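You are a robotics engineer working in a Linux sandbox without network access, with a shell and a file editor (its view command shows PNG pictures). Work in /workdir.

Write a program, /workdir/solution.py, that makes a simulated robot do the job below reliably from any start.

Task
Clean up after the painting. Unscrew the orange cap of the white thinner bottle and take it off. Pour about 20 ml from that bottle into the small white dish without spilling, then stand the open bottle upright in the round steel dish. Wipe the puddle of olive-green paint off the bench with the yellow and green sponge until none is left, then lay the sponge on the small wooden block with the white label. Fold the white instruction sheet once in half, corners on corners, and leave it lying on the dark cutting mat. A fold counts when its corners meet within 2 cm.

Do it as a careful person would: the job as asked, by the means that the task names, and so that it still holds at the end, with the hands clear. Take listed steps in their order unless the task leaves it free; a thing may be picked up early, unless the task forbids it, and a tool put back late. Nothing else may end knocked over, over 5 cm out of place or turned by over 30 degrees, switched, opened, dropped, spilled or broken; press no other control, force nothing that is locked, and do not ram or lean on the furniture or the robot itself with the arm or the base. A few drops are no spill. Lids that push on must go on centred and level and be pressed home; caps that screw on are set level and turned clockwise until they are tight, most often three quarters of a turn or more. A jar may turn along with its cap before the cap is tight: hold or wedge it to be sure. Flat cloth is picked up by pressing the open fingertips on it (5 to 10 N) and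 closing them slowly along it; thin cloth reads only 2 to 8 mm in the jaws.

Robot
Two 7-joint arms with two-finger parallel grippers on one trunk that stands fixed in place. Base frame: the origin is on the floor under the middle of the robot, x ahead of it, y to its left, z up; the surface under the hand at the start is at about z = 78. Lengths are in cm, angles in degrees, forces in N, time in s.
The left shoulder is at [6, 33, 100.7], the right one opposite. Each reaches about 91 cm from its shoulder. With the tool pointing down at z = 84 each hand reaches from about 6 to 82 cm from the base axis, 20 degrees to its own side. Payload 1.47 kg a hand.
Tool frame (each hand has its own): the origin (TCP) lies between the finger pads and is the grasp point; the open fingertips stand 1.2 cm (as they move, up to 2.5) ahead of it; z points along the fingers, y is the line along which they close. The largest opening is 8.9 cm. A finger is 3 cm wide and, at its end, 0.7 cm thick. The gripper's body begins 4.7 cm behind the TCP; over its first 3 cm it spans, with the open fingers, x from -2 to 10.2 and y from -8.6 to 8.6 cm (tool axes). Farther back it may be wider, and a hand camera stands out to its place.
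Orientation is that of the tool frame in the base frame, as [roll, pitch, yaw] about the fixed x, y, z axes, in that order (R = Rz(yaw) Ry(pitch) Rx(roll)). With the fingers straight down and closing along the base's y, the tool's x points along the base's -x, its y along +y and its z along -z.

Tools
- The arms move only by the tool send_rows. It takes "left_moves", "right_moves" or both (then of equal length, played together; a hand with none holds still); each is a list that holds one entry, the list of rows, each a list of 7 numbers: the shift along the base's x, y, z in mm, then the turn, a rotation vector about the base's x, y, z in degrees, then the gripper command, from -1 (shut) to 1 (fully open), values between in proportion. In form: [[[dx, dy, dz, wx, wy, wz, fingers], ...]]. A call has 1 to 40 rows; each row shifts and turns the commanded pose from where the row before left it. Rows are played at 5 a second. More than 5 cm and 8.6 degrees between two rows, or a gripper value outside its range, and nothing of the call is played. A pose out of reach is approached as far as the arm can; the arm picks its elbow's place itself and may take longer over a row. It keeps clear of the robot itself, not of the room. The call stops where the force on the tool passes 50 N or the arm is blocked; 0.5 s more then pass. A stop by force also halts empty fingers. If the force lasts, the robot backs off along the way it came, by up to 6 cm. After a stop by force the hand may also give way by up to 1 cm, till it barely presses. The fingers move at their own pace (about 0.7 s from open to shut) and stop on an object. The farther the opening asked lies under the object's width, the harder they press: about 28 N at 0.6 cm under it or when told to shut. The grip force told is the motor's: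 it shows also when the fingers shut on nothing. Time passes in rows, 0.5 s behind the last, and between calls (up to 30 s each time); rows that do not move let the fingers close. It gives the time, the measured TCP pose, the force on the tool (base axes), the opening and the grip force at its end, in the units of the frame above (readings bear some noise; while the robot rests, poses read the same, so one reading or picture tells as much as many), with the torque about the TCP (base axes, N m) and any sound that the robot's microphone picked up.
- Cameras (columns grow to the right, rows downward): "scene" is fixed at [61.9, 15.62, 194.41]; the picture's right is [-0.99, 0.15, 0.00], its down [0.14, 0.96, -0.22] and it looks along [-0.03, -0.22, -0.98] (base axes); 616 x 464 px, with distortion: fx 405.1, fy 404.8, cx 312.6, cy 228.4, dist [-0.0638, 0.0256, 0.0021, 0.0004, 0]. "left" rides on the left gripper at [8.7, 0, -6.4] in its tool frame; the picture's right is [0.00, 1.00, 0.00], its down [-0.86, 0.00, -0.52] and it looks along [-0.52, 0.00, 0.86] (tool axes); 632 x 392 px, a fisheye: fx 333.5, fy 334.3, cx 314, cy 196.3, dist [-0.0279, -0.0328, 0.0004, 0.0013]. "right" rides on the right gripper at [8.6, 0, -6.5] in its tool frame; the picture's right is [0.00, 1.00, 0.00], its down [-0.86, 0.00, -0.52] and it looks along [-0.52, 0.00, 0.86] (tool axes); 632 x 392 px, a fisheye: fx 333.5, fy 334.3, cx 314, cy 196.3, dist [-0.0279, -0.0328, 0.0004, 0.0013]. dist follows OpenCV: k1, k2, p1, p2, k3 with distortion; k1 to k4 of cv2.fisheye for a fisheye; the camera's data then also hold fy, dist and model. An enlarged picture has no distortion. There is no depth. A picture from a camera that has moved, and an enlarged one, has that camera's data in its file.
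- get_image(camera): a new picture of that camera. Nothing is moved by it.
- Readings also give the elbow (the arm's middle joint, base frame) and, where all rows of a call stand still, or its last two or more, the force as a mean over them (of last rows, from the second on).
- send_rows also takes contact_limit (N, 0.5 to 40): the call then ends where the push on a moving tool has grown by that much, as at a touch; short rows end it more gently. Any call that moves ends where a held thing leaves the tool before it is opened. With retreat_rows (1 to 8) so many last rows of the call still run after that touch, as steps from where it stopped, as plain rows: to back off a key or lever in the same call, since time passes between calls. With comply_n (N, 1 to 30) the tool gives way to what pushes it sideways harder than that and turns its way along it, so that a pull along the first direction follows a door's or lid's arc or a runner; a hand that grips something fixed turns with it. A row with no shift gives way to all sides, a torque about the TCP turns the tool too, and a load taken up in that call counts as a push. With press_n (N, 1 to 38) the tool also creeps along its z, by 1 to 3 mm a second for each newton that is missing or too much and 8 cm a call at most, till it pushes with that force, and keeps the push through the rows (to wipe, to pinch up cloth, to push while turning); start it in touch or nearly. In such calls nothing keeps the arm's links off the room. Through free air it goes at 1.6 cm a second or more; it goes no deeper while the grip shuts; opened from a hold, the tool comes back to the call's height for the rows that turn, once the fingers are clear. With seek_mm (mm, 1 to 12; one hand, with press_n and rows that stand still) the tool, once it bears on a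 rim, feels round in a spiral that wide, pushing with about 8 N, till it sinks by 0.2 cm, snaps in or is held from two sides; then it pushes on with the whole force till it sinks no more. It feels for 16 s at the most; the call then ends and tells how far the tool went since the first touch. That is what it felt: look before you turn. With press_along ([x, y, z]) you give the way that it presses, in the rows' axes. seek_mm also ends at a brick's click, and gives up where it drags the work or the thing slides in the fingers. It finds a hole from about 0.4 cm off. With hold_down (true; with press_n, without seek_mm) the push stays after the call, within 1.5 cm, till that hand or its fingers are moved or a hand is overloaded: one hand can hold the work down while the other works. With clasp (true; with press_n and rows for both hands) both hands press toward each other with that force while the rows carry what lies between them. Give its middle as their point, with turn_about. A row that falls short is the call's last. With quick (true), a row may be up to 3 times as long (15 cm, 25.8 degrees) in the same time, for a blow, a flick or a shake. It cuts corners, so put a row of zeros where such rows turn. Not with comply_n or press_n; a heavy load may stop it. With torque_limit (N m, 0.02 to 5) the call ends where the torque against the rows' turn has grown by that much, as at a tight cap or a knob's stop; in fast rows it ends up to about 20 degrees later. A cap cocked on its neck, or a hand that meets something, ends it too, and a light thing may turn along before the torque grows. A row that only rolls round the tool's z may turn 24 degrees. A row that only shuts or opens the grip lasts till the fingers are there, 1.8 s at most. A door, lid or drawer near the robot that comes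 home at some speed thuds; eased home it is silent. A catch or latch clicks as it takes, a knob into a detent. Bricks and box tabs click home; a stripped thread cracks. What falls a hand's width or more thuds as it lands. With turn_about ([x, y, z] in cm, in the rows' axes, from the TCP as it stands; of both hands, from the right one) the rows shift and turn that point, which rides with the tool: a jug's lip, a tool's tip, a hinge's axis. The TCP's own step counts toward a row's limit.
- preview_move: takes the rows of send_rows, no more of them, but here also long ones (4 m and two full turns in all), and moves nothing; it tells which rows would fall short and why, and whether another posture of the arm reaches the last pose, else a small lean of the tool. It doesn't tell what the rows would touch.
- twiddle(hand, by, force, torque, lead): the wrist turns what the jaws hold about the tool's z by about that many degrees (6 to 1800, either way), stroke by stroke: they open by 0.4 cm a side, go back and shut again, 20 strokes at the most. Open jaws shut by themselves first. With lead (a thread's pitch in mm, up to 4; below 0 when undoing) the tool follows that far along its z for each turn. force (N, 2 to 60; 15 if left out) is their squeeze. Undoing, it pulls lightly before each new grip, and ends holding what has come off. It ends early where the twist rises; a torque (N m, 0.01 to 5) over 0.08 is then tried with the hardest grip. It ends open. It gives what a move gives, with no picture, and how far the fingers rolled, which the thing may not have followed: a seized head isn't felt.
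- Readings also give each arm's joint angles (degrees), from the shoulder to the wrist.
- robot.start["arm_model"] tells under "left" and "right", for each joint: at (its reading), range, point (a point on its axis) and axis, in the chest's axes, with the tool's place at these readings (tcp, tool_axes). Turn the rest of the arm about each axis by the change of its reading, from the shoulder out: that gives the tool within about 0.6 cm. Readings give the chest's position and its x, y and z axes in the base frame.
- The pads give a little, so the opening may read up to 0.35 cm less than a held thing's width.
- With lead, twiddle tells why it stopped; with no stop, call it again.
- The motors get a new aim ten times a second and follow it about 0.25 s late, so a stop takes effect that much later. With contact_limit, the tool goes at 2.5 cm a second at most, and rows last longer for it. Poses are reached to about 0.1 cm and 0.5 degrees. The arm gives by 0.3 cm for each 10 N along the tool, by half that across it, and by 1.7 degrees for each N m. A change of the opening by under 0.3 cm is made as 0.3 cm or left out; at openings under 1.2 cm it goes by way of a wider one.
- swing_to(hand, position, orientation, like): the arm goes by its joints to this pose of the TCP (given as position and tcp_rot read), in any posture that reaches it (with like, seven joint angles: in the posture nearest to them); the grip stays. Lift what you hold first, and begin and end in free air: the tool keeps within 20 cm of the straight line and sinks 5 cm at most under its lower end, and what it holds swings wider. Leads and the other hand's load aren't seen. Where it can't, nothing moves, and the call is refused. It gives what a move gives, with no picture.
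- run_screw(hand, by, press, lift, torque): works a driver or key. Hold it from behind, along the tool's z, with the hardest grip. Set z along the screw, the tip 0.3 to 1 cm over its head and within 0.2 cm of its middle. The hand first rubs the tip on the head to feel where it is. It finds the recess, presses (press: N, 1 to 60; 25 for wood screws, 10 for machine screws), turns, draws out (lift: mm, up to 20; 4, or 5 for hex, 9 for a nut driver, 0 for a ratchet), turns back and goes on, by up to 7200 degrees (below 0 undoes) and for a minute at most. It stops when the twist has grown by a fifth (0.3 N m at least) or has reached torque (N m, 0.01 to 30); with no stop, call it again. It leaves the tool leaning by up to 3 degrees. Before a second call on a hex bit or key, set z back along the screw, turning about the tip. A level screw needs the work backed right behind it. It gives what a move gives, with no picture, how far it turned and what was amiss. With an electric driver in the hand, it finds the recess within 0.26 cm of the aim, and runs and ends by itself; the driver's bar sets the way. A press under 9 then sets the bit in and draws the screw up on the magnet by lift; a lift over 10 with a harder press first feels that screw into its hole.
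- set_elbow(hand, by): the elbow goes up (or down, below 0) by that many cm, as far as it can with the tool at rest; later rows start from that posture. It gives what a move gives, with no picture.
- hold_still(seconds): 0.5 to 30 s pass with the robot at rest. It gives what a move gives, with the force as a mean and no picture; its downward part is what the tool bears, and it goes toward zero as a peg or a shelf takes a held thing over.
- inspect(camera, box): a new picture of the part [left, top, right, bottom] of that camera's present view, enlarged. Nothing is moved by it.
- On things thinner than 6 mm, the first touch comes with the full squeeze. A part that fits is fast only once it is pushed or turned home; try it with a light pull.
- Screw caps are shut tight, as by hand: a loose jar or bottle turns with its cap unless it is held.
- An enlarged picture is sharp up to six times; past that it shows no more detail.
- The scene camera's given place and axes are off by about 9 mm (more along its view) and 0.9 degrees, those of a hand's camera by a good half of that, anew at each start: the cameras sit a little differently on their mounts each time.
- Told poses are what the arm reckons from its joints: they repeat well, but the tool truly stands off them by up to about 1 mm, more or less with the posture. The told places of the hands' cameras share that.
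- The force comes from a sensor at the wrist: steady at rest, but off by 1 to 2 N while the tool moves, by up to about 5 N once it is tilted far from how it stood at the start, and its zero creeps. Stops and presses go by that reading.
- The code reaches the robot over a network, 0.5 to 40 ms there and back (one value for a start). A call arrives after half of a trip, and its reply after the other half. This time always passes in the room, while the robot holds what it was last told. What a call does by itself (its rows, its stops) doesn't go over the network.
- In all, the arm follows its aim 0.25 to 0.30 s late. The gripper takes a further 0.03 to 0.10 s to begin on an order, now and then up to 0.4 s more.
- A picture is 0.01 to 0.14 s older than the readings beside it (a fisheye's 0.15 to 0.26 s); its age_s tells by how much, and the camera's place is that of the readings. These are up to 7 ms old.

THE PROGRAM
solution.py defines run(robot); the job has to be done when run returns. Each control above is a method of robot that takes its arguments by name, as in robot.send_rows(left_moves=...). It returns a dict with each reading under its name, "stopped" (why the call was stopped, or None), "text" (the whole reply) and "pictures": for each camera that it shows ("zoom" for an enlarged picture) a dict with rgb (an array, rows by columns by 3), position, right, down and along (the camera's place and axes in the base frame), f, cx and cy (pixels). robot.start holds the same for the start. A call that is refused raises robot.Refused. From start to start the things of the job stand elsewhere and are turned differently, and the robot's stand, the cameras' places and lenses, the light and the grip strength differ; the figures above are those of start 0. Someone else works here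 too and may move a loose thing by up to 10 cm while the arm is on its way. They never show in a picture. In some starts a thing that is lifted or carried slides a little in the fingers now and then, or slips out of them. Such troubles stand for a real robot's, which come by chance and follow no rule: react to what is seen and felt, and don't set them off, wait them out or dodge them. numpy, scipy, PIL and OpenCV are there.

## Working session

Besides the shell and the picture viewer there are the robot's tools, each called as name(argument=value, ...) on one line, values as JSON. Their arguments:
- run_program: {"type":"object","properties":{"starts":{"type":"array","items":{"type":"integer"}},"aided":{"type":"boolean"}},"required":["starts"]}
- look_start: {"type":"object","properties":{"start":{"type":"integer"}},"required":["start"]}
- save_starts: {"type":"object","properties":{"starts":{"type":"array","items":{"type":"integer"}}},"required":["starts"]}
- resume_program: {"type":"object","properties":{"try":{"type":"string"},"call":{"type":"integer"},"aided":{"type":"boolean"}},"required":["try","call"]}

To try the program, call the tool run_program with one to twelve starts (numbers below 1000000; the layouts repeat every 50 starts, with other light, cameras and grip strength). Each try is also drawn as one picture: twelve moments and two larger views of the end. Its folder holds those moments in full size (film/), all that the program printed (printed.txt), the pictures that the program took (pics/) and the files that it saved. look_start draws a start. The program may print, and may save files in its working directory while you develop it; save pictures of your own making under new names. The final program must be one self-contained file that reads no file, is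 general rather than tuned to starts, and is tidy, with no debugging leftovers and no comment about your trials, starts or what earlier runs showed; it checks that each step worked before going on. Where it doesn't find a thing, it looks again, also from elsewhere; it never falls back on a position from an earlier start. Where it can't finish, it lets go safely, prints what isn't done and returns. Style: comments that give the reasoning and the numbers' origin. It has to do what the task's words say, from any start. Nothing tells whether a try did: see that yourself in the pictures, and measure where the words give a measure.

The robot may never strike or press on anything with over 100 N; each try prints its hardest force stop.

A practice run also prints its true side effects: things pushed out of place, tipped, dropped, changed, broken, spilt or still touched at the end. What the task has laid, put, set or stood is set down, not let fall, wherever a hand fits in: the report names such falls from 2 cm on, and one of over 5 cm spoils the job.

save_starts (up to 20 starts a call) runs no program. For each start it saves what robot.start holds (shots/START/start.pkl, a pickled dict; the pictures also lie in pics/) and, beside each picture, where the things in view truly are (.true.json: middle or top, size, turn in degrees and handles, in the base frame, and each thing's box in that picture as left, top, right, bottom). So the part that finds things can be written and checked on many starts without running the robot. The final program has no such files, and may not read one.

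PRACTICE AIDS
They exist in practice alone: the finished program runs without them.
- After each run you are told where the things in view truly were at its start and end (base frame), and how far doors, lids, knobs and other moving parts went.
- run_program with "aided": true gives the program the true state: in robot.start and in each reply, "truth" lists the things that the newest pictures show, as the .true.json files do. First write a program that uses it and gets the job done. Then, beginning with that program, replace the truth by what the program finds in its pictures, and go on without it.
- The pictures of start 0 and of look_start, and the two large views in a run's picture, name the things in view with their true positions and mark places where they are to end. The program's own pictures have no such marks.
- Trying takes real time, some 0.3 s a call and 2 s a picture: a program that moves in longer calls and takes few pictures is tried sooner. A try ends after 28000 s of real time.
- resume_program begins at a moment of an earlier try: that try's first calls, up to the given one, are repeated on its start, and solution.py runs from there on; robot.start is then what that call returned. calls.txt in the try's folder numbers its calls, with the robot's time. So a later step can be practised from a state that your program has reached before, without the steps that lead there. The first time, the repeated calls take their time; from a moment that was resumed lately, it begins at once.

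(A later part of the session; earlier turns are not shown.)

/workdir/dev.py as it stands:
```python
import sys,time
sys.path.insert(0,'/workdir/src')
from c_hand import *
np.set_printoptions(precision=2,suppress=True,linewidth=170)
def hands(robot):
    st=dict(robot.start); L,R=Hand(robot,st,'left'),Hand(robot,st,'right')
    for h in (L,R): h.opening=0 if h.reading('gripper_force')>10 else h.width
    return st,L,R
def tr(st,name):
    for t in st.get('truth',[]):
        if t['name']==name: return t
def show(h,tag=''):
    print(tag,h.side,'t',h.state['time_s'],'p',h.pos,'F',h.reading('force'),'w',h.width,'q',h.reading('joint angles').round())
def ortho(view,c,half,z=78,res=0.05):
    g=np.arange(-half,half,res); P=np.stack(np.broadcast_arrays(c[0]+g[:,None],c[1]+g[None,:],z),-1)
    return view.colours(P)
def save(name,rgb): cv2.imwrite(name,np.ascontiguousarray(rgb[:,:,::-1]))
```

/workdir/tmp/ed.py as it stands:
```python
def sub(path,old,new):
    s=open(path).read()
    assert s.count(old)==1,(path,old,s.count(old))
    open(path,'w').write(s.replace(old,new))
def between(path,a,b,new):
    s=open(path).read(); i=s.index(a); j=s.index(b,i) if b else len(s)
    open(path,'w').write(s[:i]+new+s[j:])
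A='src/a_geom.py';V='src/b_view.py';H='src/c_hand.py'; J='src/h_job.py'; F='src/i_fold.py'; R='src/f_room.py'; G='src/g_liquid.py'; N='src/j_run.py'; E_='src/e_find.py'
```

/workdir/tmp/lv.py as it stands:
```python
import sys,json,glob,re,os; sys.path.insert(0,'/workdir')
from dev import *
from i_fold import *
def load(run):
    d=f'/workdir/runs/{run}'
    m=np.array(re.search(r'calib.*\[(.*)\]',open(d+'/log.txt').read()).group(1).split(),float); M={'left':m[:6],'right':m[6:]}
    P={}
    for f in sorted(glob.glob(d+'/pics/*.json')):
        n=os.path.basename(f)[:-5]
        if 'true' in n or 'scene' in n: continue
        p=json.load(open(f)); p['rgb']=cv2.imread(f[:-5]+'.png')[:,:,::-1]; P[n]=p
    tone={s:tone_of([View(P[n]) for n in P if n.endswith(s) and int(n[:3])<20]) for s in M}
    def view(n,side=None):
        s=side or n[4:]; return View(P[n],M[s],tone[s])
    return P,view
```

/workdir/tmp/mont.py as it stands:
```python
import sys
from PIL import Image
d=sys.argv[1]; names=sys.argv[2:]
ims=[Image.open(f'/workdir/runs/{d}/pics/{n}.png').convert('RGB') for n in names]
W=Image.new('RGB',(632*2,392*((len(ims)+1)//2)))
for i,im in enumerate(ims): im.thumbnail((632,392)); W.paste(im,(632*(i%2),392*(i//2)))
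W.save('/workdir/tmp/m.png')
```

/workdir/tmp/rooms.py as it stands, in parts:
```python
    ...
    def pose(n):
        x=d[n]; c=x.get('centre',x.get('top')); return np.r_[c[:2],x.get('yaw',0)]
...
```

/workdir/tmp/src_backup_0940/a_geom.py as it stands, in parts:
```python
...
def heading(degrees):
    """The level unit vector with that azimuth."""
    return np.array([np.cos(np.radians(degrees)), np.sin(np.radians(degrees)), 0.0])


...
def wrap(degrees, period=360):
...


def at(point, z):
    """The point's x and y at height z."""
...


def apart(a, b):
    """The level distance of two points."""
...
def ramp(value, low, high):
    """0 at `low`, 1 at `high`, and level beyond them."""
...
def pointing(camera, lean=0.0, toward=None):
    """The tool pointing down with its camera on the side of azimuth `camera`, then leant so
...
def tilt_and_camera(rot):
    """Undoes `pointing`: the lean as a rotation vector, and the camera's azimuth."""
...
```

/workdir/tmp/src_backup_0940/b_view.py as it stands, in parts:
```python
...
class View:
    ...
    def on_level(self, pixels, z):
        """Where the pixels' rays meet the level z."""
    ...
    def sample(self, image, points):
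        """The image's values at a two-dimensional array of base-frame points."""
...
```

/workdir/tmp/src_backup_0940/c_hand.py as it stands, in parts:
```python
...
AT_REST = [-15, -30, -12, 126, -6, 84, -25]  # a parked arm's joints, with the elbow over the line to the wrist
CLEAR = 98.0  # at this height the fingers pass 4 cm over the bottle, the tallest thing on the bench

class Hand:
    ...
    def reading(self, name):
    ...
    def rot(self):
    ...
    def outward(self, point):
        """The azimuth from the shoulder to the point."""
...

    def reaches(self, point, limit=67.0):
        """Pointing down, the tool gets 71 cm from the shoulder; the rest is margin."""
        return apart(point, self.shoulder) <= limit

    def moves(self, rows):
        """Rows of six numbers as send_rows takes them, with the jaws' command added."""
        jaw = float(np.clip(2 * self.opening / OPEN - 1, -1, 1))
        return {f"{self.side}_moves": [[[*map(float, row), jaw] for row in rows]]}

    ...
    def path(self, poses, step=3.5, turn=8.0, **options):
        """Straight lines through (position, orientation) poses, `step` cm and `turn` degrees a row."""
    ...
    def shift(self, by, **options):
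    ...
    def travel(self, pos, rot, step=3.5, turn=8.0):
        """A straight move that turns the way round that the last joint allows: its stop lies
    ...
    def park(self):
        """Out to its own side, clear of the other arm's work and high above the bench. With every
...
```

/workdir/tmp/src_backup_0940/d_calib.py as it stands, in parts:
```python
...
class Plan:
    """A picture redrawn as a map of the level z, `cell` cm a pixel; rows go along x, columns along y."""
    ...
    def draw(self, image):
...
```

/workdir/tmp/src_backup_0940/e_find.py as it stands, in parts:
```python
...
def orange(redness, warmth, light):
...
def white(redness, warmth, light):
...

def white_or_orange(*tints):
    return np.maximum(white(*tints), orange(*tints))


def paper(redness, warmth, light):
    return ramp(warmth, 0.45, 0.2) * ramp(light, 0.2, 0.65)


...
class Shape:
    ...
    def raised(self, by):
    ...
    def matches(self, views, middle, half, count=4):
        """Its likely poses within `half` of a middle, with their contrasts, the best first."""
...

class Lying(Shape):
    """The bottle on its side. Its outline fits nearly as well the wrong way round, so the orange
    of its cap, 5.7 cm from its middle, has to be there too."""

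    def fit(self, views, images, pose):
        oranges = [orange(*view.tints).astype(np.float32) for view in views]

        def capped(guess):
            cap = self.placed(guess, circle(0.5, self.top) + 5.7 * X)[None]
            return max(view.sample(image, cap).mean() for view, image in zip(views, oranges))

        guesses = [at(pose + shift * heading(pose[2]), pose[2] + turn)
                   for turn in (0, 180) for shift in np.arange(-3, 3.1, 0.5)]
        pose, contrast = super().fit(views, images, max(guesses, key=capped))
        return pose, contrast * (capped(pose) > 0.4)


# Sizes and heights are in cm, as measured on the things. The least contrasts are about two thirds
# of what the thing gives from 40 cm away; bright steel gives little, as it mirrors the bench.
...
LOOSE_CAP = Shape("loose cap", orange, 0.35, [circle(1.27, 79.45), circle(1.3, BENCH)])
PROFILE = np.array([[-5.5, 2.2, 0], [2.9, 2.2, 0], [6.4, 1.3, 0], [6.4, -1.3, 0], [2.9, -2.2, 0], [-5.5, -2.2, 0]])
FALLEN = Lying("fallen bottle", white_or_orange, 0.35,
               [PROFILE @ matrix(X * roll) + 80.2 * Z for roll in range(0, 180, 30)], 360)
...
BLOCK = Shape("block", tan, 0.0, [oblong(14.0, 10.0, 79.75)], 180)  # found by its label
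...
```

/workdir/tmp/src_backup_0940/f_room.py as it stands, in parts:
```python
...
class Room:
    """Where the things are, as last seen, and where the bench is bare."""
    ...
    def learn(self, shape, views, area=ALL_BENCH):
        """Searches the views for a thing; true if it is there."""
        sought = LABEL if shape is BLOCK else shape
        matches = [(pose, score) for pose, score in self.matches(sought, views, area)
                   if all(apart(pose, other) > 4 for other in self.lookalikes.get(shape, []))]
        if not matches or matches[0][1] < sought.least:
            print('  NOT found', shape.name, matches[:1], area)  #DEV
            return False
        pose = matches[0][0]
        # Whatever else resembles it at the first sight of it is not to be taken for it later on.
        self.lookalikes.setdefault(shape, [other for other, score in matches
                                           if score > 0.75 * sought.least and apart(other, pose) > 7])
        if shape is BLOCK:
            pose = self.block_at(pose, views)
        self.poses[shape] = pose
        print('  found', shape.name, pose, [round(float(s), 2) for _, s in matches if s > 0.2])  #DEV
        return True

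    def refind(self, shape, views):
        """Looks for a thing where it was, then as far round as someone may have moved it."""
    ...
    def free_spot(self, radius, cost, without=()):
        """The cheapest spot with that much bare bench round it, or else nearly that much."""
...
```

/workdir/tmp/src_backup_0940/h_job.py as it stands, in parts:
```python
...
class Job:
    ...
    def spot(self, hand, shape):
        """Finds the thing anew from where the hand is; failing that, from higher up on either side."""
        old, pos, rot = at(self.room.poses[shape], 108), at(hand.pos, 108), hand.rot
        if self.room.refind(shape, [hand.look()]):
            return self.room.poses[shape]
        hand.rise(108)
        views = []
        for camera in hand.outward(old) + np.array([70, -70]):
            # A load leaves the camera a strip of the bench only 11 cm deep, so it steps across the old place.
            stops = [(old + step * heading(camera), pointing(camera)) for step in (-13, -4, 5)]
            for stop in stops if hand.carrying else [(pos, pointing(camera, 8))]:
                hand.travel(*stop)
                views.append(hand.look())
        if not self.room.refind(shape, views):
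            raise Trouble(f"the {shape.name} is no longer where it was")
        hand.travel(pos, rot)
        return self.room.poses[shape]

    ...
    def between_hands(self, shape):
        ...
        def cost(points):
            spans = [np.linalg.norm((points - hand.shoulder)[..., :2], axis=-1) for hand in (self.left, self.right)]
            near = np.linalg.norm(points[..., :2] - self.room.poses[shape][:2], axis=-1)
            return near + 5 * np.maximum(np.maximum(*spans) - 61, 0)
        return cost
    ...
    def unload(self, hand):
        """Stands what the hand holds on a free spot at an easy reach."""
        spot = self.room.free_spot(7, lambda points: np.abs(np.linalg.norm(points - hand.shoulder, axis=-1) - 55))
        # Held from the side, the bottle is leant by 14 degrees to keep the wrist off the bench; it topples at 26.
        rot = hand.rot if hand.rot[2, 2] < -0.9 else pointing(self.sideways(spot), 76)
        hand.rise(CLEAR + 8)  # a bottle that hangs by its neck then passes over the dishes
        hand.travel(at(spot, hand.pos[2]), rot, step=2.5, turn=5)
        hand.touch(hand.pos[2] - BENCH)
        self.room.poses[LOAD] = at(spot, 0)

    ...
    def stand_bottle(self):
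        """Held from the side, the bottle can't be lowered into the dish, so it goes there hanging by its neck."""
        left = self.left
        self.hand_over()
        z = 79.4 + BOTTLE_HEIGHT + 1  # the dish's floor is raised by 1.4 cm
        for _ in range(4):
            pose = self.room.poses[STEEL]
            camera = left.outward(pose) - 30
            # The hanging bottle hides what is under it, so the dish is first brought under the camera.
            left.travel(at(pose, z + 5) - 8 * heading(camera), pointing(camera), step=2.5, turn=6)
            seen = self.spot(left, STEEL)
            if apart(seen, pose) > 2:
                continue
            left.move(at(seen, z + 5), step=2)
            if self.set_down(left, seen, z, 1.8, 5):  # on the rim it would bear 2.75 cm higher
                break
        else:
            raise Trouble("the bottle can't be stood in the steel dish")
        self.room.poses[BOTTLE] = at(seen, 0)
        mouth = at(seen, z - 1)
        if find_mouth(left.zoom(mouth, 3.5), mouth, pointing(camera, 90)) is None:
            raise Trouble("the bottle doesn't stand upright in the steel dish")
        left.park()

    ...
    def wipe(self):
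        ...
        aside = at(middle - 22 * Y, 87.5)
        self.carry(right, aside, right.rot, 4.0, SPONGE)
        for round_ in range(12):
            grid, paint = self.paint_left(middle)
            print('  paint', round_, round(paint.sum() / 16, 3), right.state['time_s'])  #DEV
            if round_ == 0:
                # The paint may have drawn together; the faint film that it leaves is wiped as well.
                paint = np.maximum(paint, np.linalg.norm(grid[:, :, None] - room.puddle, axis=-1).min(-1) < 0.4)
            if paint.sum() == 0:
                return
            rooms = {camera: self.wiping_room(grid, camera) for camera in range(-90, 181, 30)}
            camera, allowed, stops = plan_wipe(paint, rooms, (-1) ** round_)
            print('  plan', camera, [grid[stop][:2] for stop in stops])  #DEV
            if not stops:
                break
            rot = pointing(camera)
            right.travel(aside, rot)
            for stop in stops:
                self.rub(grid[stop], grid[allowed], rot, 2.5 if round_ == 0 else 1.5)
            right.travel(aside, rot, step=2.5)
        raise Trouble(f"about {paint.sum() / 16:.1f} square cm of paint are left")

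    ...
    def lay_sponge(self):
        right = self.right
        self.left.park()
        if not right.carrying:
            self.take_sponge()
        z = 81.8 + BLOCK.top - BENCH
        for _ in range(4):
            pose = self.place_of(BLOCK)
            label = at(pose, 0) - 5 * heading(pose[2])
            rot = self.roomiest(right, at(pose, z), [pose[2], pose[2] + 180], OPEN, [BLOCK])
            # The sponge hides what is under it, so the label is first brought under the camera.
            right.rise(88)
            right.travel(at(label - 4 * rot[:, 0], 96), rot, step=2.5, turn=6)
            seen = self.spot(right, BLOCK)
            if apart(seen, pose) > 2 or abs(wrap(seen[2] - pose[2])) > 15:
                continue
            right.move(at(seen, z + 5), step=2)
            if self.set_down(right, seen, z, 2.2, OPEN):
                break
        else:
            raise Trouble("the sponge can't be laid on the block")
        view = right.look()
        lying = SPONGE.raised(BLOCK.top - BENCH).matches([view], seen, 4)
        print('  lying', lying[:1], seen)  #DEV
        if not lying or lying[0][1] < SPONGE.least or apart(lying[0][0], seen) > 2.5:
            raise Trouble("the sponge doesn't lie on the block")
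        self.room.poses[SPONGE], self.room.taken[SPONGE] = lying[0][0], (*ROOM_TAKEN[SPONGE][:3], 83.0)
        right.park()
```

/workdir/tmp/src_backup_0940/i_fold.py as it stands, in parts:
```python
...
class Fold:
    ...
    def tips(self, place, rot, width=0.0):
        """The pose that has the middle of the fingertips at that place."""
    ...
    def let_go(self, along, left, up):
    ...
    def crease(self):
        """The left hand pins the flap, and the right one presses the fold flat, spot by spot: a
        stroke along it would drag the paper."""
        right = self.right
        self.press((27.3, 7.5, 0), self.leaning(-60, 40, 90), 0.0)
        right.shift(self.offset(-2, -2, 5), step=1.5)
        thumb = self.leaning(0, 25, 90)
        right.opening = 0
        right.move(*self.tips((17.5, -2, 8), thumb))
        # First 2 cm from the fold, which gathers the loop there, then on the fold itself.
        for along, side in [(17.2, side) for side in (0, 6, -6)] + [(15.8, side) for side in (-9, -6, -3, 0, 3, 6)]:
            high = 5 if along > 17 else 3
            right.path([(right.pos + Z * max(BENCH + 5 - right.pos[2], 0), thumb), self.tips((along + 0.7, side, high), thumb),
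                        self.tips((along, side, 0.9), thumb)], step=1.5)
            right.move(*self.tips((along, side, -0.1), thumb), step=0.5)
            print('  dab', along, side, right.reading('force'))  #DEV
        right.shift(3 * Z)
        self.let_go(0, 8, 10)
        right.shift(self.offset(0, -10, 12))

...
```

View /workdir/tmp/m2.png

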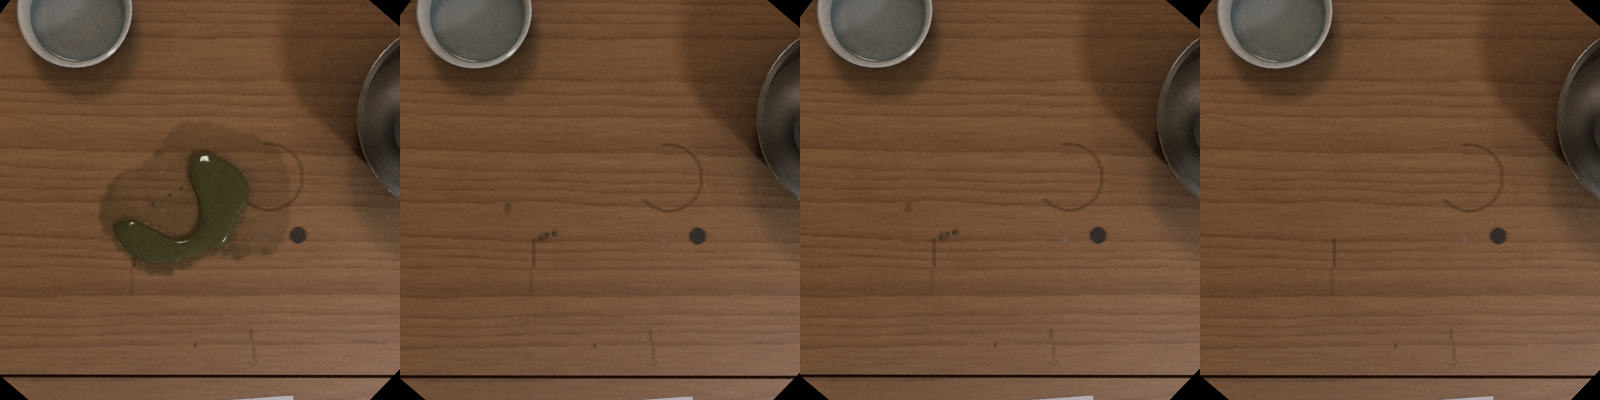

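```bash
cd /workdir && python tmp/mont.py 043_start3031 060_left 063_left 069_right 071_right; cat > solution.py <<'E'
import sys; sys.path.insert(0,'/workdir')
from dev import *
from i_fold import *
def run(robot):
    j=Job(robot); out=open('probe.txt','w',buffering=1)
    for h in j.left,j.right: h.park()
    def probe(h,pos,cam,width=8.9):
        h.opening=width
        start=h.pos; c1=h.outward(pos)+wrap(cam-h.outward(pos)); c0=tilt_and_camera(h.rot)[1]
        mid=at(pos,98)
        rows=[np.r_[10*(mid-start)/4,0,0,(c1-c0)/4]]*4+[np.r_[10*(pos-mid)/2,0,0,0]]*2
        r=robot.preview_move(**h.moves(rows))
        print(h.side,pos,cam,r['text'].replace('\n',' ')[:330],file=out)
    for cam in range(-90,240,30): probe(j.right,np.array([23.6,20.2,82.0]),cam)
    for x in (21,19): 
        for cam in (-25,90,155): probe(j.right,np.array([x,20.2,82.0]),cam)
    for y in (0,10):
        for cam in (0,90,150,180): probe(j.right,np.array([20.,y,82.0]),cam)
    for x in (16,18,20,22):
        for z in (82,96,108): probe(j.right,np.array([x,-33.,z]),0)
    for cam in (90,120,150): probe(j.right,np.array([23.,-33.,82]),cam)
E
```

```text
(no output)
```

View /workdir/tmp/m.png

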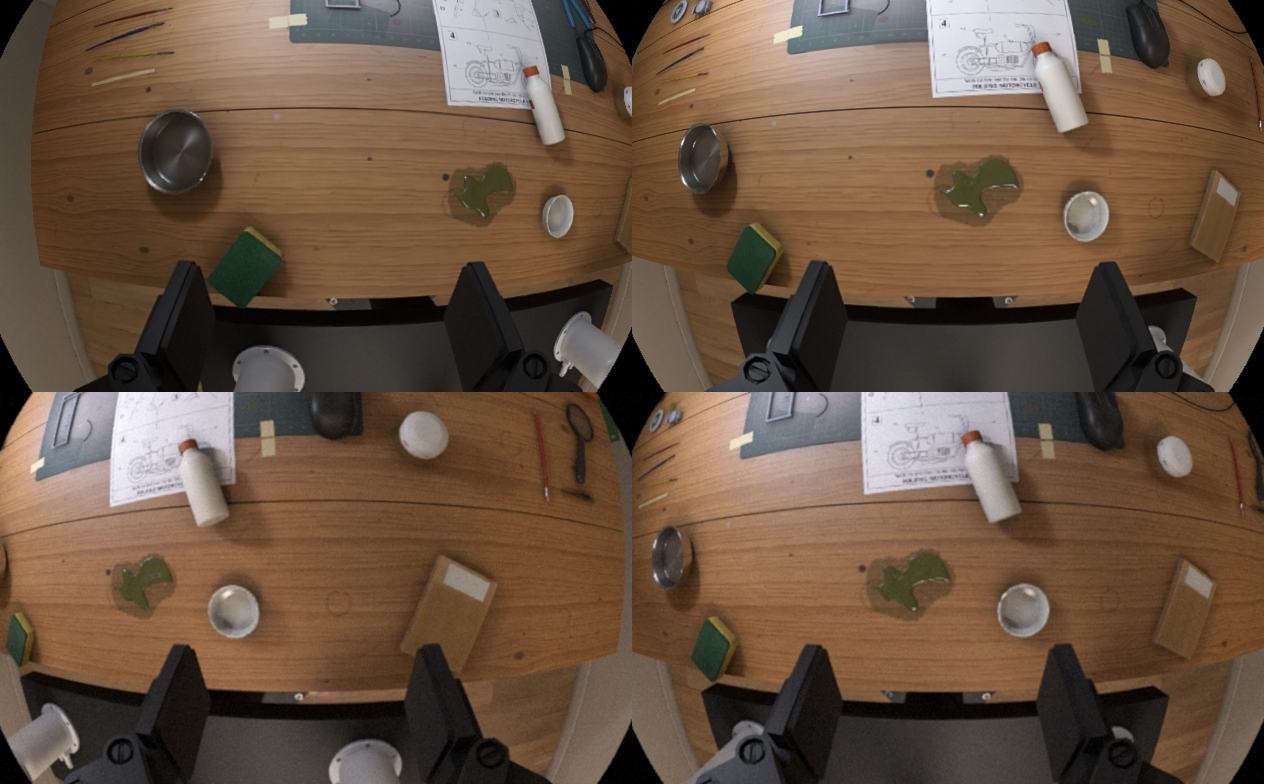

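run_program(starts=[34], aided=true)

```text
start 34: the program ran to its end; ended at 12 s after 43 calls; force stops 0; side effects: sponge was laid on the spill, not wiped over it; picture: runs/044_start34/film.png
truly, at the start (base frame, cm): thinner bottle middle [35.6, -38.9, 83.8], turned -121.0 degrees; white mixing dish middle [40.0, -9.9, 79.1], turned -90.0 degrees; dish top [43.6, 32.2, 79.4], turned -89.0 degrees; sponge middle [23.7, 20.2, 79.6]; wooden display base middle [24.3, -7.0, 78.9], turned 89.0 degrees; instruction sheet middle [60.7, 2.5, 78.3], its own corners [[45.2, 11.8, 78.0], [46.7, -8.9, 78.0], [76.1, -6.8, 78.3], [74.6, 13.9, 78.4]], 100% lying open; cutting mat top [70.3, 3.8, 78.3], turned -90.0 degrees; thinner cap middle [35.6, -38.9, 89.2], turned -121.0 degrees; timer dial middle [52.5, -33.5, 82.8], turned to 0.0 degrees (shut 0.0, open 355.0); kitchen timer middle [52.5, -33.5, 79.7], turned -90.0 degrees; steel parts dish middle [43.6, 32.2, 80.1], turned -89.0 degrees; black computer mouse middle [58.0, -21.9, 80.1], turned -87.0 degrees; right mouse button middle [60.6, -23.5, 81.0], turned to -0.0 degrees (shut 0.0, open 2.0); left mouse button middle [60.3, -20.0, 81.0], turned to -0.0 degrees (shut 0.0, open 2.0); narrow sprue middle [64.8, 25.7, 78.7], turned -90.0 degrees
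truly, at the end (base frame, cm): thinner bottle middle [35.6, -38.9, 83.8], turned -121.0 degrees; white mixing dish middle [40.0, -9.9, 79.1], turned -90.0 degrees; dish top [43.6, 32.2, 79.4], turned -89.0 degrees; sponge middle [23.7, 20.2, 79.6]; wooden display base middle [24.3, -7.0, 78.9], turned 89.0 degrees; instruction sheet middle [60.7, 2.5, 78.3], its own corners [[45.2, 11.8, 78.0], [46.7, -8.9, 78.0], [76.1, -6.8, 78.3], [74.6, 13.9, 78.4]], 100% lying open; cutting mat top [70.3, 3.8, 78.3], turned -90.0 degrees; thinner cap middle [35.6, -38.9, 89.2], turned -121.0 degrees; steel parts dish middle [43.6, 32.2, 80.1], turned -89.0 degrees; timer dial middle [52.5, -33.5, 82.8], turned to 0.0 degrees (shut 0.0, open 355.0); wooden stirrer middle [50.7, 60.5, 78.1], turned -88.0 degrees; lamp head middle [69.0, 46.8, 117.3], turned to 0.0 degrees (shut -25.0, open 45.0); tweezer leg middle [48.7, -65.9, 78.4], turned to -0.0 degrees (shut 0.0, open 6.0); pencil middle [55.0, -57.5, 78.4], turned -2.0 degrees; steel tweezers middle [49.3, -66.7, 78.4], turned -90.0 degrees; yellow paint brush middle [54.2, 59.0, 78.2], turned -96.0 degrees
truly, parts that move: timer dial turns from 0 (shut) to 355 (open) degrees: 0 at the start, 0 to 0 on the way, 0 at the end; right mouse button turns from 0 (shut) to 2 (open) degrees: -0 at the start, -0 to -0 on the way, -0 at the end; left mouse button turns from 0 (shut) to 2 (open) degrees: -0 at the start, -0 to -0 on the way, -0 at the end; lamp head turns from -25 (shut) to 45 (open) degrees: 0 at the start, 0 to 0 on the way, 0 at the end; tweezer leg turns from 0 (shut) to 6 (open) degrees: -0 at the start, -0 to -0 on the way, -0 at the end
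  swing right [ 16. -37. -34. 124. -19.  88. -11.] [-15. -30. -12. 126.  -6.  84. -25.]
```

```bash
cd /workdir && cut -c1-330 runs/044_start34/probe.txt; python - <<'E'
import sys; sys.path[:0]=['/workdir','/workdir/tmp','/workdir/src']
from lv import *
P,view=load('043_start3031')
for n in ('060_left','063_left','069_right','071_right'):
    v=view(n); T=np.dstack(v.tints)
    f=lambda p: v.sample(T,np.array([[p]],float))[0,0].round(2)
    print(n,'body',f([55.4,-15.4,82]),f([53,-16.4,82]),f([57,-14.6,81.5]),'paper',f([53,-5,78.1]),f([62,-9,78.3]),f([66,-11.5,78.3]))
E
```

```text
right [23.6 20.2 82. ] -90 every row is in reach
right [23.6 20.2 82. ] -60 every row is in reach
right [23.6 20.2 82. ] -30 every row is in reach
right [23.6 20.2 82. ] 0 every row is in reach
right [23.6 20.2 82. ] 30 every row is in reach
right [23.6 20.2 82. ] 60 every row is in reach
right [23.6 20.2 82. ] 90 every row is in reach
right [23.6 20.2 82. ] 120 every row is in reach
right [23.6 20.2 82. ] 150 every row is in reach
right [23.6 20.2 82. ] 180 every row is in reach
right [23.6 20.2 82. ] 210 every row is in reach
right [21.  20.2 82. ] -25 every row is in reach
right [21.  20.2 82. ] 90 every row is in reach
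right [21.  20.2 82. ] 155 right hand would fall short: row 4, 5, 6 (row 4: the arm would meet the other arm; short by 1.4 cm and 3.0 degrees; another posture of the arm reaches the last pose)
right [19.  20.2 82. ] -25 every row is in reach
right [19.  20.2 82. ] 90 right hand would fall short: row 4, 5, 6 (row 4: the arm would meet the other arm; short by 0.7 cm and 1.0 degrees; another posture of the arm reaches the last pose)
right [19.  20.2 82. ] 155 right hand would fall short: row 4, 5, 6 (row 4: the arm would meet the other arm; short by 4.4 cm and 10.0 degrees; another posture of the arm reaches the last pose)
right [20.  0. 82.] 0 every row is in reach
right [20.  0. 82.] 90 every row is in reach
right [20.  0. 82.] 150 every row is in reach
right [20.  0. 82.] 180 every row is in reach
right [20. 10. 82.] 0 every row is in reach
right [20. 10. 82.] 90 every row is in reach
right [20. 10. 82.] 150 every row is in reach
right [20. 10. 82.] 180 every row is in reach
right [ 16. -33.  82.] 0 right hand would fall short: row 5, 6 (row 5: the arm would meet the robot's body; short by 7.0 cm and 0.0 degrees; no clear posture reaches the last pose from here; it does with the tool turned by [0.0, 15.0, 0.0] degrees about the base axes)
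right [ 16. -33.  96.] 0 right hand would fall short: row 6 (row 6: the arm would meet the robot's body; short by 1.0 cm and 0.0 degrees; no clear posture reaches the last pose from here; it does with the tool turned by [-11.0, 11.0, 0.0] degrees about the base axes)
right [ 16. -33. 108.] 0 every row is in reach
right [ 18. -33.  82.] 0 right hand would fall short: row 5, 6 (row 5: the arm would meet the robot's body; short by 4.5 cm and 0.0 degrees; another posture of the arm reaches the last pose)
right [ 18. -33.  96.] 0 every row is in reach
right [ 18. -33. 108.] 0 every row is in reach
right [ 20. -33.  82.] 0 right hand would fall short: row 6 (row 6: joint 2, 4 at its end (1 is at the shoulder); short by 1.8 cm and 0.0 degrees; another posture of the arm reaches the last pose)
right [ 20. -33.  96.] 0 every row is in reach
right [ 20. -33. 108.] 0 every row is in reach
right [ 22. -33.  82.] 0 every row is in reach
right [ 22. -33.  96.] 0 every row is in reach
right [ 22. -33. 108.] 0 every row is in reach
right [ 23. -33.  82.] 90 every row is in reach
right [ 23. -33.  82.] 120 every row is in reach
right [ 23. -33.  82.] 150 every row is in reach
060_left body [0.04 0.49 0.1 ] [ 0.14  0.73 -0.22] [-0.    0.43  0.12] paper [0.04 0.01 0.46] [0.03 0.01 0.57] [0.03 0.01 0.55]
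063_left body [0.06 0.52 0.14] [ 0.14  0.68 -0.05] [ 0.09  0.4  -0.25] paper [0.04 0.02 0.57] [0.03 0.02 0.7 ] [0.03 0.02 0.68]
069_right body [0.16 0.45 0.11] [0.18 0.5  0.04] [0.1  0.21 0.14] paper [ 0.02 -0.06  0.77] [ 0.02 -0.06  0.84] [ 0.03 -0.05  0.81]
071_right body [ 0.12  0.52 -0.01] [ 0.13  0.57 -0.1 ] [ 0.09  0.34 -0.17] paper [ 0.03 -0.06  0.68] [ 0.02 -0.07  0.72] [0. 0. 0.]
```

```bash
cd /workdir && python - <<'E'
import sys; sys.path[:0]=['/workdir','/workdir/tmp','/workdir/src']
from lv import *
P,view=load('043_start3031')
v=view('069_right'); print(v.on_level([[189,445-392],[210,520-392]],80.2))
ims=[]
for n in ('060_left','063_left','069_right','071_right'):
    v=view(n); pl=Plan(v,(53,-12),12,80.2,0.08)
    r,w,l=[pl.draw(t) for t in v.tints]
    ims.append(np.vstack([pl.rgb]+[np.dstack([np.clip(x,0,1)*255]*3).astype(np.uint8) for x in (w*2,white_or_orange(r,w,l),)]))
    print(n,'row profile warmth',w[130,::10].round(2)); print('   light',l[130,::10].round(2))
save('/workdir/tmp/m.png',np.hstack(ims))
E
grep -l "fallen bottle" runs/0*/log.txt
```

```text
[[ 57.37  -7.75  80.2 ]
 [ 46.69 -11.24  80.2 ]]
060_left row profile warmth [0.8  0.79 0.8  0.79 0.77 0.77 0.76 0.74 0.74 0.74 0.74 0.74 0.75 0.69 0.25 0.13 0.1  0.09 0.09 0.09 0.14 0.71 0.05 0.02 0.02 0.02 0.02 0.02 0.01 0.01]
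   light [-0.19 -0.19 -0.21 -0.19 -0.18 -0.19 -0.18 -0.18 -0.18 -0.19 -0.17 -0.18 -0.26 -0.37  0.2   0.47  0.55  0.58  0.59  0.57  0.44 -0.53  0.21  0.38  0.49  0.51  0.43  0.45
  0.42  0.47]
063_left row profile warmth [ 0.77  0.77  0.76  0.75  0.75  0.74  0.72  0.73  0.72  0.7   0.71  0.72  0.76  0.78  0.27  0.24  0.14  0.11  0.1   0.08  0.09  0.11  0.02  0.02  0.01  0.02  0.01  0.01
  0.01 -0.01]
   light [-0.05 -0.06 -0.05 -0.03 -0.04 -0.03 -0.02 -0.04 -0.04 -0.02 -0.04 -0.14 -0.33 -0.43  0.16  0.28  0.53  0.64  0.7   0.71  0.62  0.27  0.52  0.56  0.58  0.61  0.55  0.45
  0.66  0.35]
069_right row profile warmth [ 0.63  0.63  0.65  0.62  0.63  0.61  0.6   0.6   0.59  0.6   0.63  0.67  0.27  0.19  0.17  0.26  0.22  0.14  0.07  0.03  0.02 -0.04 -0.06 -0.05 -0.06 -0.06 -0.07 -0.07
 -0.08 -0.08]
   light [ 0.05  0.01  0.01  0.04  0.03  0.05  0.1   0.11  0.09  0.02 -0.17 -0.27  0.13  0.15 -0.15 -0.02  0.28  0.5   0.69  0.8   0.85  0.75  0.78  0.79  0.73  0.74  0.79  0.7
  0.71  0.69]
071_right row profile warmth [ 0.66  0.68  0.68  0.66  0.63  0.62  0.63  0.61  0.63  0.61  0.63  0.65  0.73  0.47  0.21  0.21  0.1   0.03  0.01  0.01  0.01 -0.04 -0.06 -0.07 -0.07 -0.06 -0.07 -0.06
 -0.07 -0.06]
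   light [-0.15 -0.17 -0.18 -0.15 -0.15 -0.14 -0.14 -0.09 -0.1  -0.09 -0.17 -0.36 -0.49 -0.42 -0.13  0.08  0.39  0.58  0.7   0.75  0.73  0.54  0.59  0.67  0.66  0.61  0.64  0.66
  0.62  0.65]
runs/037_start3002/log.txt
runs/037_start3021/log.txt
runs/037_start4013/log.txt
runs/037_start4024/log.txt
runs/040_start4014/log.txt
runs/043_start3031/log.txt
```

View /workdir/tmp/m.png

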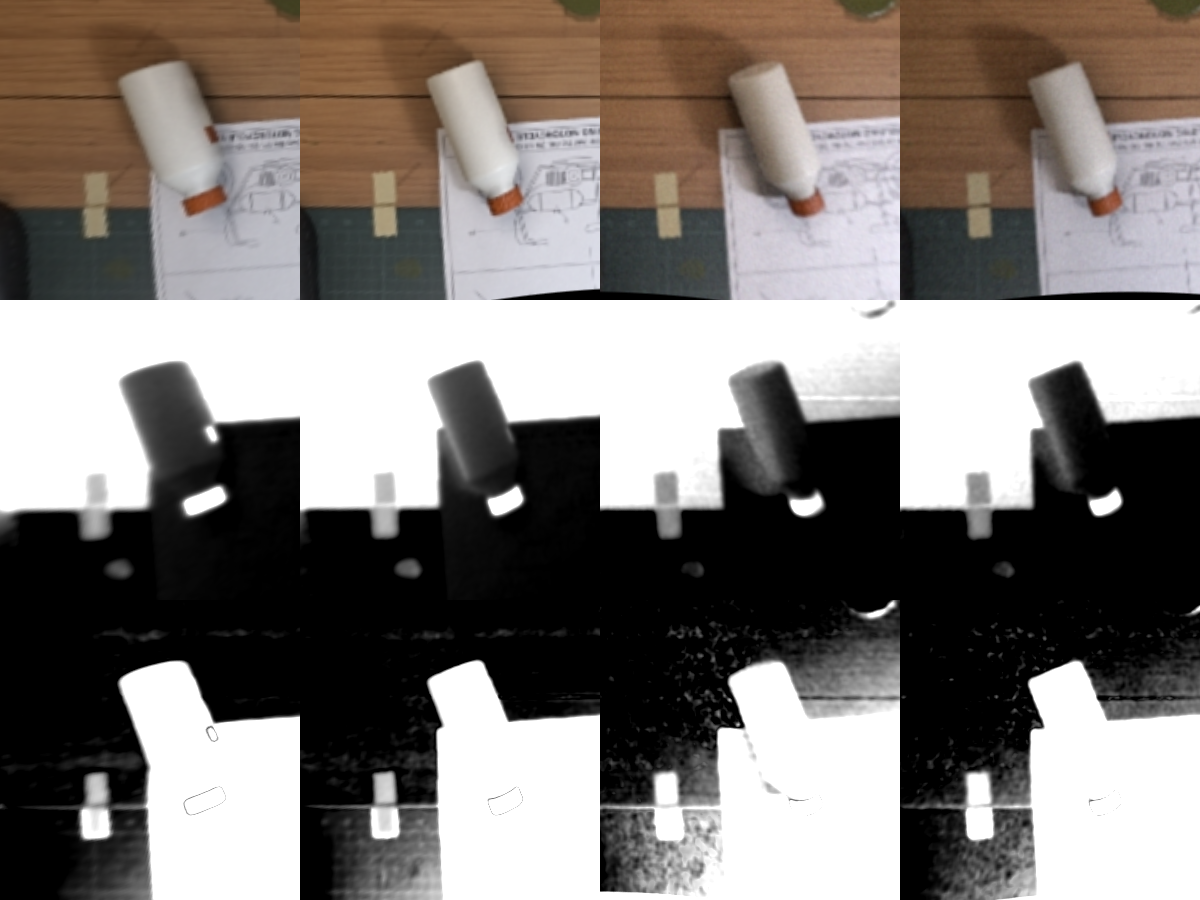

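```bash
cd /workdir && python - <<'E'
import sys; sys.path.insert(0,'/workdir/tmp')
from ed import *
between(E_,"def white_or_orange","def paper",'''def cream_or_orange(redness, warmth, light):
    """The capped bottle; its white is warmer than the paper's by about 0.12."""
    cream = white(redness, warmth, light) * ramp(warmth, -0.08, 0.12)
    return np.maximum(cream, orange(redness, warmth, light))


''')
sub(E_,'white_or_orange, 0.35','cream_or_orange, 0.22')
between(E_,"class Lying","# Sizes and heights",'''class Lying(Shape):
    """The bottle on its side. It may lie on the white sheet, so the search starts from the orange
    of its cap, 5.7 cm from its middle, and tries all turns about that."""

    def guesses(self, views, images, middle, half, count):
        def contrast(pose):
            return sum(np.prod(self.contrast(pose, view, image)) for view, image in zip(views, images))

        cap = LOOSE_CAP.raised(self.top - LOOSE_CAP.top)
        caps = [pose for pose, score in cap.matches(views, middle, half, count) if score > 0.25]
        return [max((at(pose - 5.7 * heading(turn), turn) for turn in range(0, 360, 6)), key=contrast) for pose in caps]


''')
# crease
between(F,"            right.path([(right.pos + Z * max(BENCH + 5","        self.let_go(0, 8, 10)",'''            right.path([self.tips((along + 0.7, side, high), thumb), self.tips((along, side, 0.9), thumb)], step=1.5)
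            # The arm gives, which makes about 6 N of this. Each press ends in free air, where the
            # tool stands as commanded; else the next one would be reckoned from too high up.
            right.shift(-Z, step=0.5)
            print('  dab', along, side, right.reading('force'))  #DEV
            right.shift(2.8 * Z, step=1.5)
''')
between(H,"    def reaches(self","    def moves(",'''    def reaches(self, point):
        """Pointing down, the tool gets 71 cm from its shoulder, and the robot keeps it 14 cm from the
        other one, with the camera standing out by 10 cm; the rest is margin."""
        return apart(point, self.shoulder) <= 67 and apart(point, self.shoulder * [1, -1, 1]) >= 25

''')
sub(H,"CLEAR = 98.0  #","NEAREST = [20.0, -np.inf, -np.inf]  # the bench begins here, and closer in the arms can't fold enough\nCLEAR = 98.0  #")
sub(J,"return near + 5 * np.maximum(np.maximum(*spans) - 61, 0)","return near + 5 * np.maximum(np.max(spans, 0) - 61, 0) + 5 * np.maximum(28 - np.min(spans, 0), 0)")
sub(J,"left.travel(at(pose, z + 5) - 8 * heading(camera), pointing(camera), step=2.5, turn=6)","left.travel(np.maximum(at(pose, z + 5) - 8 * heading(camera), NEAREST), pointing(camera), step=2.5, turn=6)")
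sub(J,"right.travel(at(label - 4 * rot[:, 0], 96), rot, step=2.5, turn=6)","right.travel(np.maximum(at(label - 4 * rot[:, 0], 96), NEAREST), rot, step=2.5, turn=6)")
sub(J,"[(old + step * heading(camera), pointing(camera)) for","[(np.maximum(old + step * heading(camera), NEAREST), pointing(camera)) for")
sub(J,"            if paint.sum() == 0:\n","            if paint.sum() / 16 < 0.035:  # square cm; the camera's grain gives half of that\n")
sub(J,'f"about {paint.sum() / 16:.1f} square cm','f"about {paint.sum() / 16:.2f} square cm')
sub(J,'''        """Stands what the hand holds on a free spot at an easy reach."""
        spot = self.room.free_spot(7, lambda points: np.abs(np.linalg.norm(points - hand.shoulder, axis=-1) - 55))''','''        """Stands what the hand holds on a free spot to its own side, out of the way of the later work."""
        spot = self.room.free_spot(7, lambda points: np.linalg.norm(points[..., :2] - [48, 52 * hand.sign], axis=-1))''')
sub(R,'''        matches = [(pose, score) for pose, score in self.matches(sought, views, area)
                   if all(apart(pose, other) > 4 for other in self.lookalikes.get(shape, []))]''','''        matches = [(pose, score) for pose, score in self.matches(sought, views, area)
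                   if pose[0] > 17  # nearer in, it is a part of the robot
                   and all(apart(pose, other) > 4 for other in self.lookalikes.get(shape, []))]''')
E
cat > tmp/tfall.py <<'E'
import sys; sys.path[:0]=['/workdir','/workdir/tmp','/workdir/src']
from lv import *
import pickle
for run in ['037_start3002','037_start3021','037_start4013','037_start4024','040_start4014','043_start3031']:
    P,view=load(run); T=pickle.load(open(f'/workdir/runs/{run}/trace.pkl','rb'))
    log=open(f'/workdir/runs/{run}/log.txt').read(); ts=float(re.search(r'SLIP \w+ .*\] ([\d.]+)',log).group(1))
    calls=[e for e in T if e[0] in('get_image','inspect')]
    names=[n for n in P if int(n[:3])>0]
    after=[n for n,e in zip(names,calls) if e[2]>ts]
    vs=[view(n) for n in after[:6]]
    room=Room(); 
    m=re.search(r'found block (\[.*?\])',log); room.poses[BLOCK]=np.array(m.group(1)[1:-1].split(),float)
    t=time.time(); print(run,after[:7],[l[:70] for l in log.splitlines() if 'fallen bottle' in l][:3]); ok=room.learn(FALLEN,vs); print('   t',round(time.time()-t,1))
    if ok and len(after)>6: room.refind(FALLEN,[view(after[6])])
E
python tmp/tfall.py
```

```text
037_start3002 ['036_left', '038_left', '041_left', '045_right', '047_right', '049_right', '055_right'] ['  found fallen bottle [ 30.99  -3.05 175.14] [np.float64(0.52), np.flo', '  found fallen bottle [ 31.17  -2.95 174.4 ] [np.float64(0.73), np.flo', '  found fallen bottle [ 31.26  -2.85 175.47] [np.float64(0.71), np.flo']
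  found fallen bottle [ 31.01  -3.02 175.45] [0.46]
   t 1.4
  found fallen bottle [ 31.18  -2.93 174.46] [0.63]
037_start3021 ['036_left', '038_left', '041_left', '045_right', '047_right', '049_right', '055_right'] ['  found fallen bottle [ 37.12 -19.35 240.14] [np.float64(0.65)]', '  found fallen bottle [ 36.99 -19.38 240.6 ] [np.float64(0.56), np.flo']
  found fallen bottle [ 37.12 -19.33 240.02] [0.6]
   t 1.6
  found fallen bottle [ 37.01 -19.36 240.25] [0.48]
037_start4013 ['038_left', '040_left', '043_left', '047_right', '049_right', '051_right', '058_left'] ['  found fallen bottle [ 73.1   59.16 257.73] [np.float64(0.28)]']
  found fallen bottle [ 35.19 -26.68 171.28] [0.47]
   t 1.2
  NOT found fallen bottle [] (array([ 35.19, -26.68, 171.28]), 1.5)
  NOT found fallen bottle [] (array([ 35.19, -26.68, 171.28]), 12)
037_start4024 ['038_left', '040_left', '043_left', '047_right', '049_right', '051_right', '057_right'] ['  found fallen bottle [ 37.67 -25.23  75.44] [np.float64(0.67), np.flo', '  found fallen bottle [ 37.14 -27.27 255.41] [np.float64(0.56)]', '  found fallen bottle [ 37.65 -25.08  75.65] [np.float64(0.63), np.flo']
  found fallen bottle [ 37.68 -25.23  75.2 ] [0.65]
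   t 2.4
  found fallen bottle [ 37.68 -25.29  74.89] [0.75, 0.75]
040_start4014 ['038_left', '041_left', '043_left', '047_right', '049_right', '052_right', '057_right'] ['  found fallen bottle [ 43.91 -28.96  35.9 ] [0.68]', '  found fallen bottle [ 43.91 -28.95 395.67] [0.81]']
  found fallen bottle [ 43.91 -28.96  35.9 ] [0.67]
   t 2.2
  found fallen bottle [ 43.91 -28.93  35.7 ] [0.79, 0.27]
043_start3031 ['058_left', '060_left', '063_left', '067_right', '069_right', '071_right', '075_left'] ['  NOT found fallen bottle [(array([ 13.47, -33.53,  90.  ]), np.float6']
  found fallen bottle [51.69 -9.65 20.93] [0.38]
   t 1.4
  found fallen bottle [ 51.75 -10.08  19.64] [0.41]
```

```bash
cd /workdir && python - <<'E'
import glob,re,numpy as np
S=[]
for f in sorted(glob.glob('runs/0*_start*/log.txt')):
    if int(f[5:8])<33: continue
    t=open(f).read()
    s=[float(x) for x in re.findall(r'settled ([\d.]+)',t)]
    if not s: continue
    seq=[(float(a),float(b)) for a,b in re.findall(r'tilt ([\d.]+) ([\d.]+)',t) if float(b)>0]
    S.append(s[-1])
    print(f[5:-8],seq[0][0],[b for a,b in seq],'->',np.round(s,1).tolist())
print(len(S),np.mean(S),np.std(S),min(S),max(S))
E
```

```text
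033_start1 88.0 [5.7, 10.4, 15.7, 20.0] -> [22.4]
033_start12 86.0 [3.4, 12.1, 18.9, 23.5] -> [27.2]
033_start23 86.0 [2.1, 7.9, 13.6, 16.5, 22.1] -> [24.6]
033_start9 88.0 [1.6, 7.2, 13.4, 19.7] -> [23.2]
034_start12 86.5 [0.6, 5.9, 14.7, 17.6, 23.0] -> [17.8, 22.1]
034_start23 88.0 [4.3, 9.1, 15.2] -> [18.1]
034_start36 86.5 [6.4, 8.6, 9.9, 12.1, 15.2, 22.7] -> [25.7]
034_start8 86.5 [5.7, 11.4, 14.2, 14.2, 14.2, 20.5] -> [23.2]
035_start101 87.0 [7.9, 10.9, 14.4, 17.3] -> [19.4]
035_start1011 85.0 [3.8, 5.2, 6.4, 10.6, 13.6, 14.9, 17.0, 17.3, 20.8] -> [24.6]
035_start109 88.0 [2.1, 4.3, 4.5, 10.6, 10.6, 11.6, 16.8] -> [18.4]
035_start154 86.0 [4.3, 6.2, 8.4, 11.1, 16.2] -> [18.4]
035_start166 88.0 [6.9, 11.9, 14.4, 14.4, 17.6] -> [19.4]
035_start219 88.0 [7.4, 9.9, 10.9, 12.4, 13.9, 18.1] -> [22.4]
035_start226 88.0 [5.7, 11.1, 11.1, 11.1, 14.7, 16.0, 16.0, 20.2] -> [23.0]
035_start283 86.0 [4.3, 10.1, 11.6, 11.6, 15.2, 15.5, 17.6] -> [21.6]
037_start2000 89.0 [1.1, 5.0, 11.4, 11.4, 10.4, 12.6, 15.7] -> [18.9]
037_start2007 88.0 [6.7, 8.1, 11.4, 15.7] -> [19.2]
037_start2027 89.0 [2.9, 4.3, 5.5, 9.9, 11.1, 11.1, 16.2] -> [20.0]
037_start3005 88.0 [4.8, 7.2, 10.1, 12.4, 17.8] -> [20.8]
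037_start3017 87.0 [0.6, 6.7, 8.9, 11.4, 11.6, 14.2, 13.6, 17.0] -> [20.8]
037_start3021 87.0 [1.2, 5.9, 9.4, 10.1, 12.6, 16.8] -> [20.0]
037_start5029 75.0 [0.1, 0.1, 0.1, 0.1, 0.1, 0.1, 5.7, 12.6, 12.4, 13.1, 14.2, 12.6, 14.2, 12.6, 12.9, 18.1, 12.6, 14.2] -> [0.0]
037_start6006 89.0 [2.7, 5.2, 9.6, 11.4, 12.6, 16.0] -> [18.9]
040_start2020 89.0 [5.9, 10.4, 12.9, 12.9, 17.6] -> [20.0]
040_start2025 87.0 [5.7, 11.9, 10.9, 15.5, 15.5, 15.2, 15.5, 15.2, 15.5, 15.5, 15.5, 15.5, 15.5, 15.2, 15.5, 15.5, 15.5, 15.5, 15.5, 15.5, 15.2, 15.2, 15.5, 15.2, 15.2, 15.2, 15.2, 18.6, 16.2, 16.2, 16.2, 21.9] -> [16.8, 22.1]
040_start2028 86.0 [4.3, 4.3, 6.2, 8.1, 11.6, 13.1, 16.5] -> [19.4]
040_start3031 90.0 [9.4, 9.9, 10.9, 11.6, 12.9, 16.0] -> [19.4]
040_start3032 87.0 [5.9, 9.4, 10.6, 14.2, 15.7] -> [18.9]
040_start4014 90.0 [3.8, 9.9, 9.4, 11.1, 11.1, 13.1, 14.7, 21.3] -> [22.1]
040_start4018 88.0 [6.2, 11.4, 11.6, 15.7, 15.7, 20.0] -> [16.0, 20.2]
040_start5003 86.0 [3.4, 6.2, 7.2, 10.4, 10.9, 13.6, 16.8] -> [18.6]
040_start5010 88.0 [6.2, 11.4, 13.6, 17.0] -> [20.2]
043_start2020 90.0 [9.6, 12.9, 15.7] -> [18.6]
043_start2025 87.0 [6.4, 9.6, 13.4, 16.5] -> [21.3]
043_start35 89.0 [5.9, 10.9, 14.7, 17.6] -> [20.5]
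043_start37 88.0 [3.6, 8.4, 13.6, 16.2] -> [19.2]
043_start38 87.0 [7.2, 9.9, 13.6, 13.4, 17.8] -> [19.7]
043_start39 87.0 [4.3, 5.5, 10.9, 12.4, 15.7] -> [18.1]
043_start4015 86.0 [6.7, 10.9, 14.2, 16.5] -> [18.9]
043_start4018 88.0 [5.2, 6.9, 14.2, 13.9, 13.9, 13.9, 13.9, 13.9, 13.9, 13.9, 13.9, 13.9, 13.9, 13.6, 14.2, 14.2, 14.2, 14.2, 14.2, 14.2, 14.2, 13.9, 13.9, 13.9, 14.4, 17.8] -> [17.0]
043_start5003 88.0 [4.8, 10.6, 12.4, 12.4, 16.5] -> [20.0]
043_start6034 87.0 [4.0, 7.4, 8.4, 9.9, 11.6, 11.9, 13.6, 16.5] -> [22.7]
43 20.213469470207496 3.8159799480130596 0.0 27.155684220772134
```

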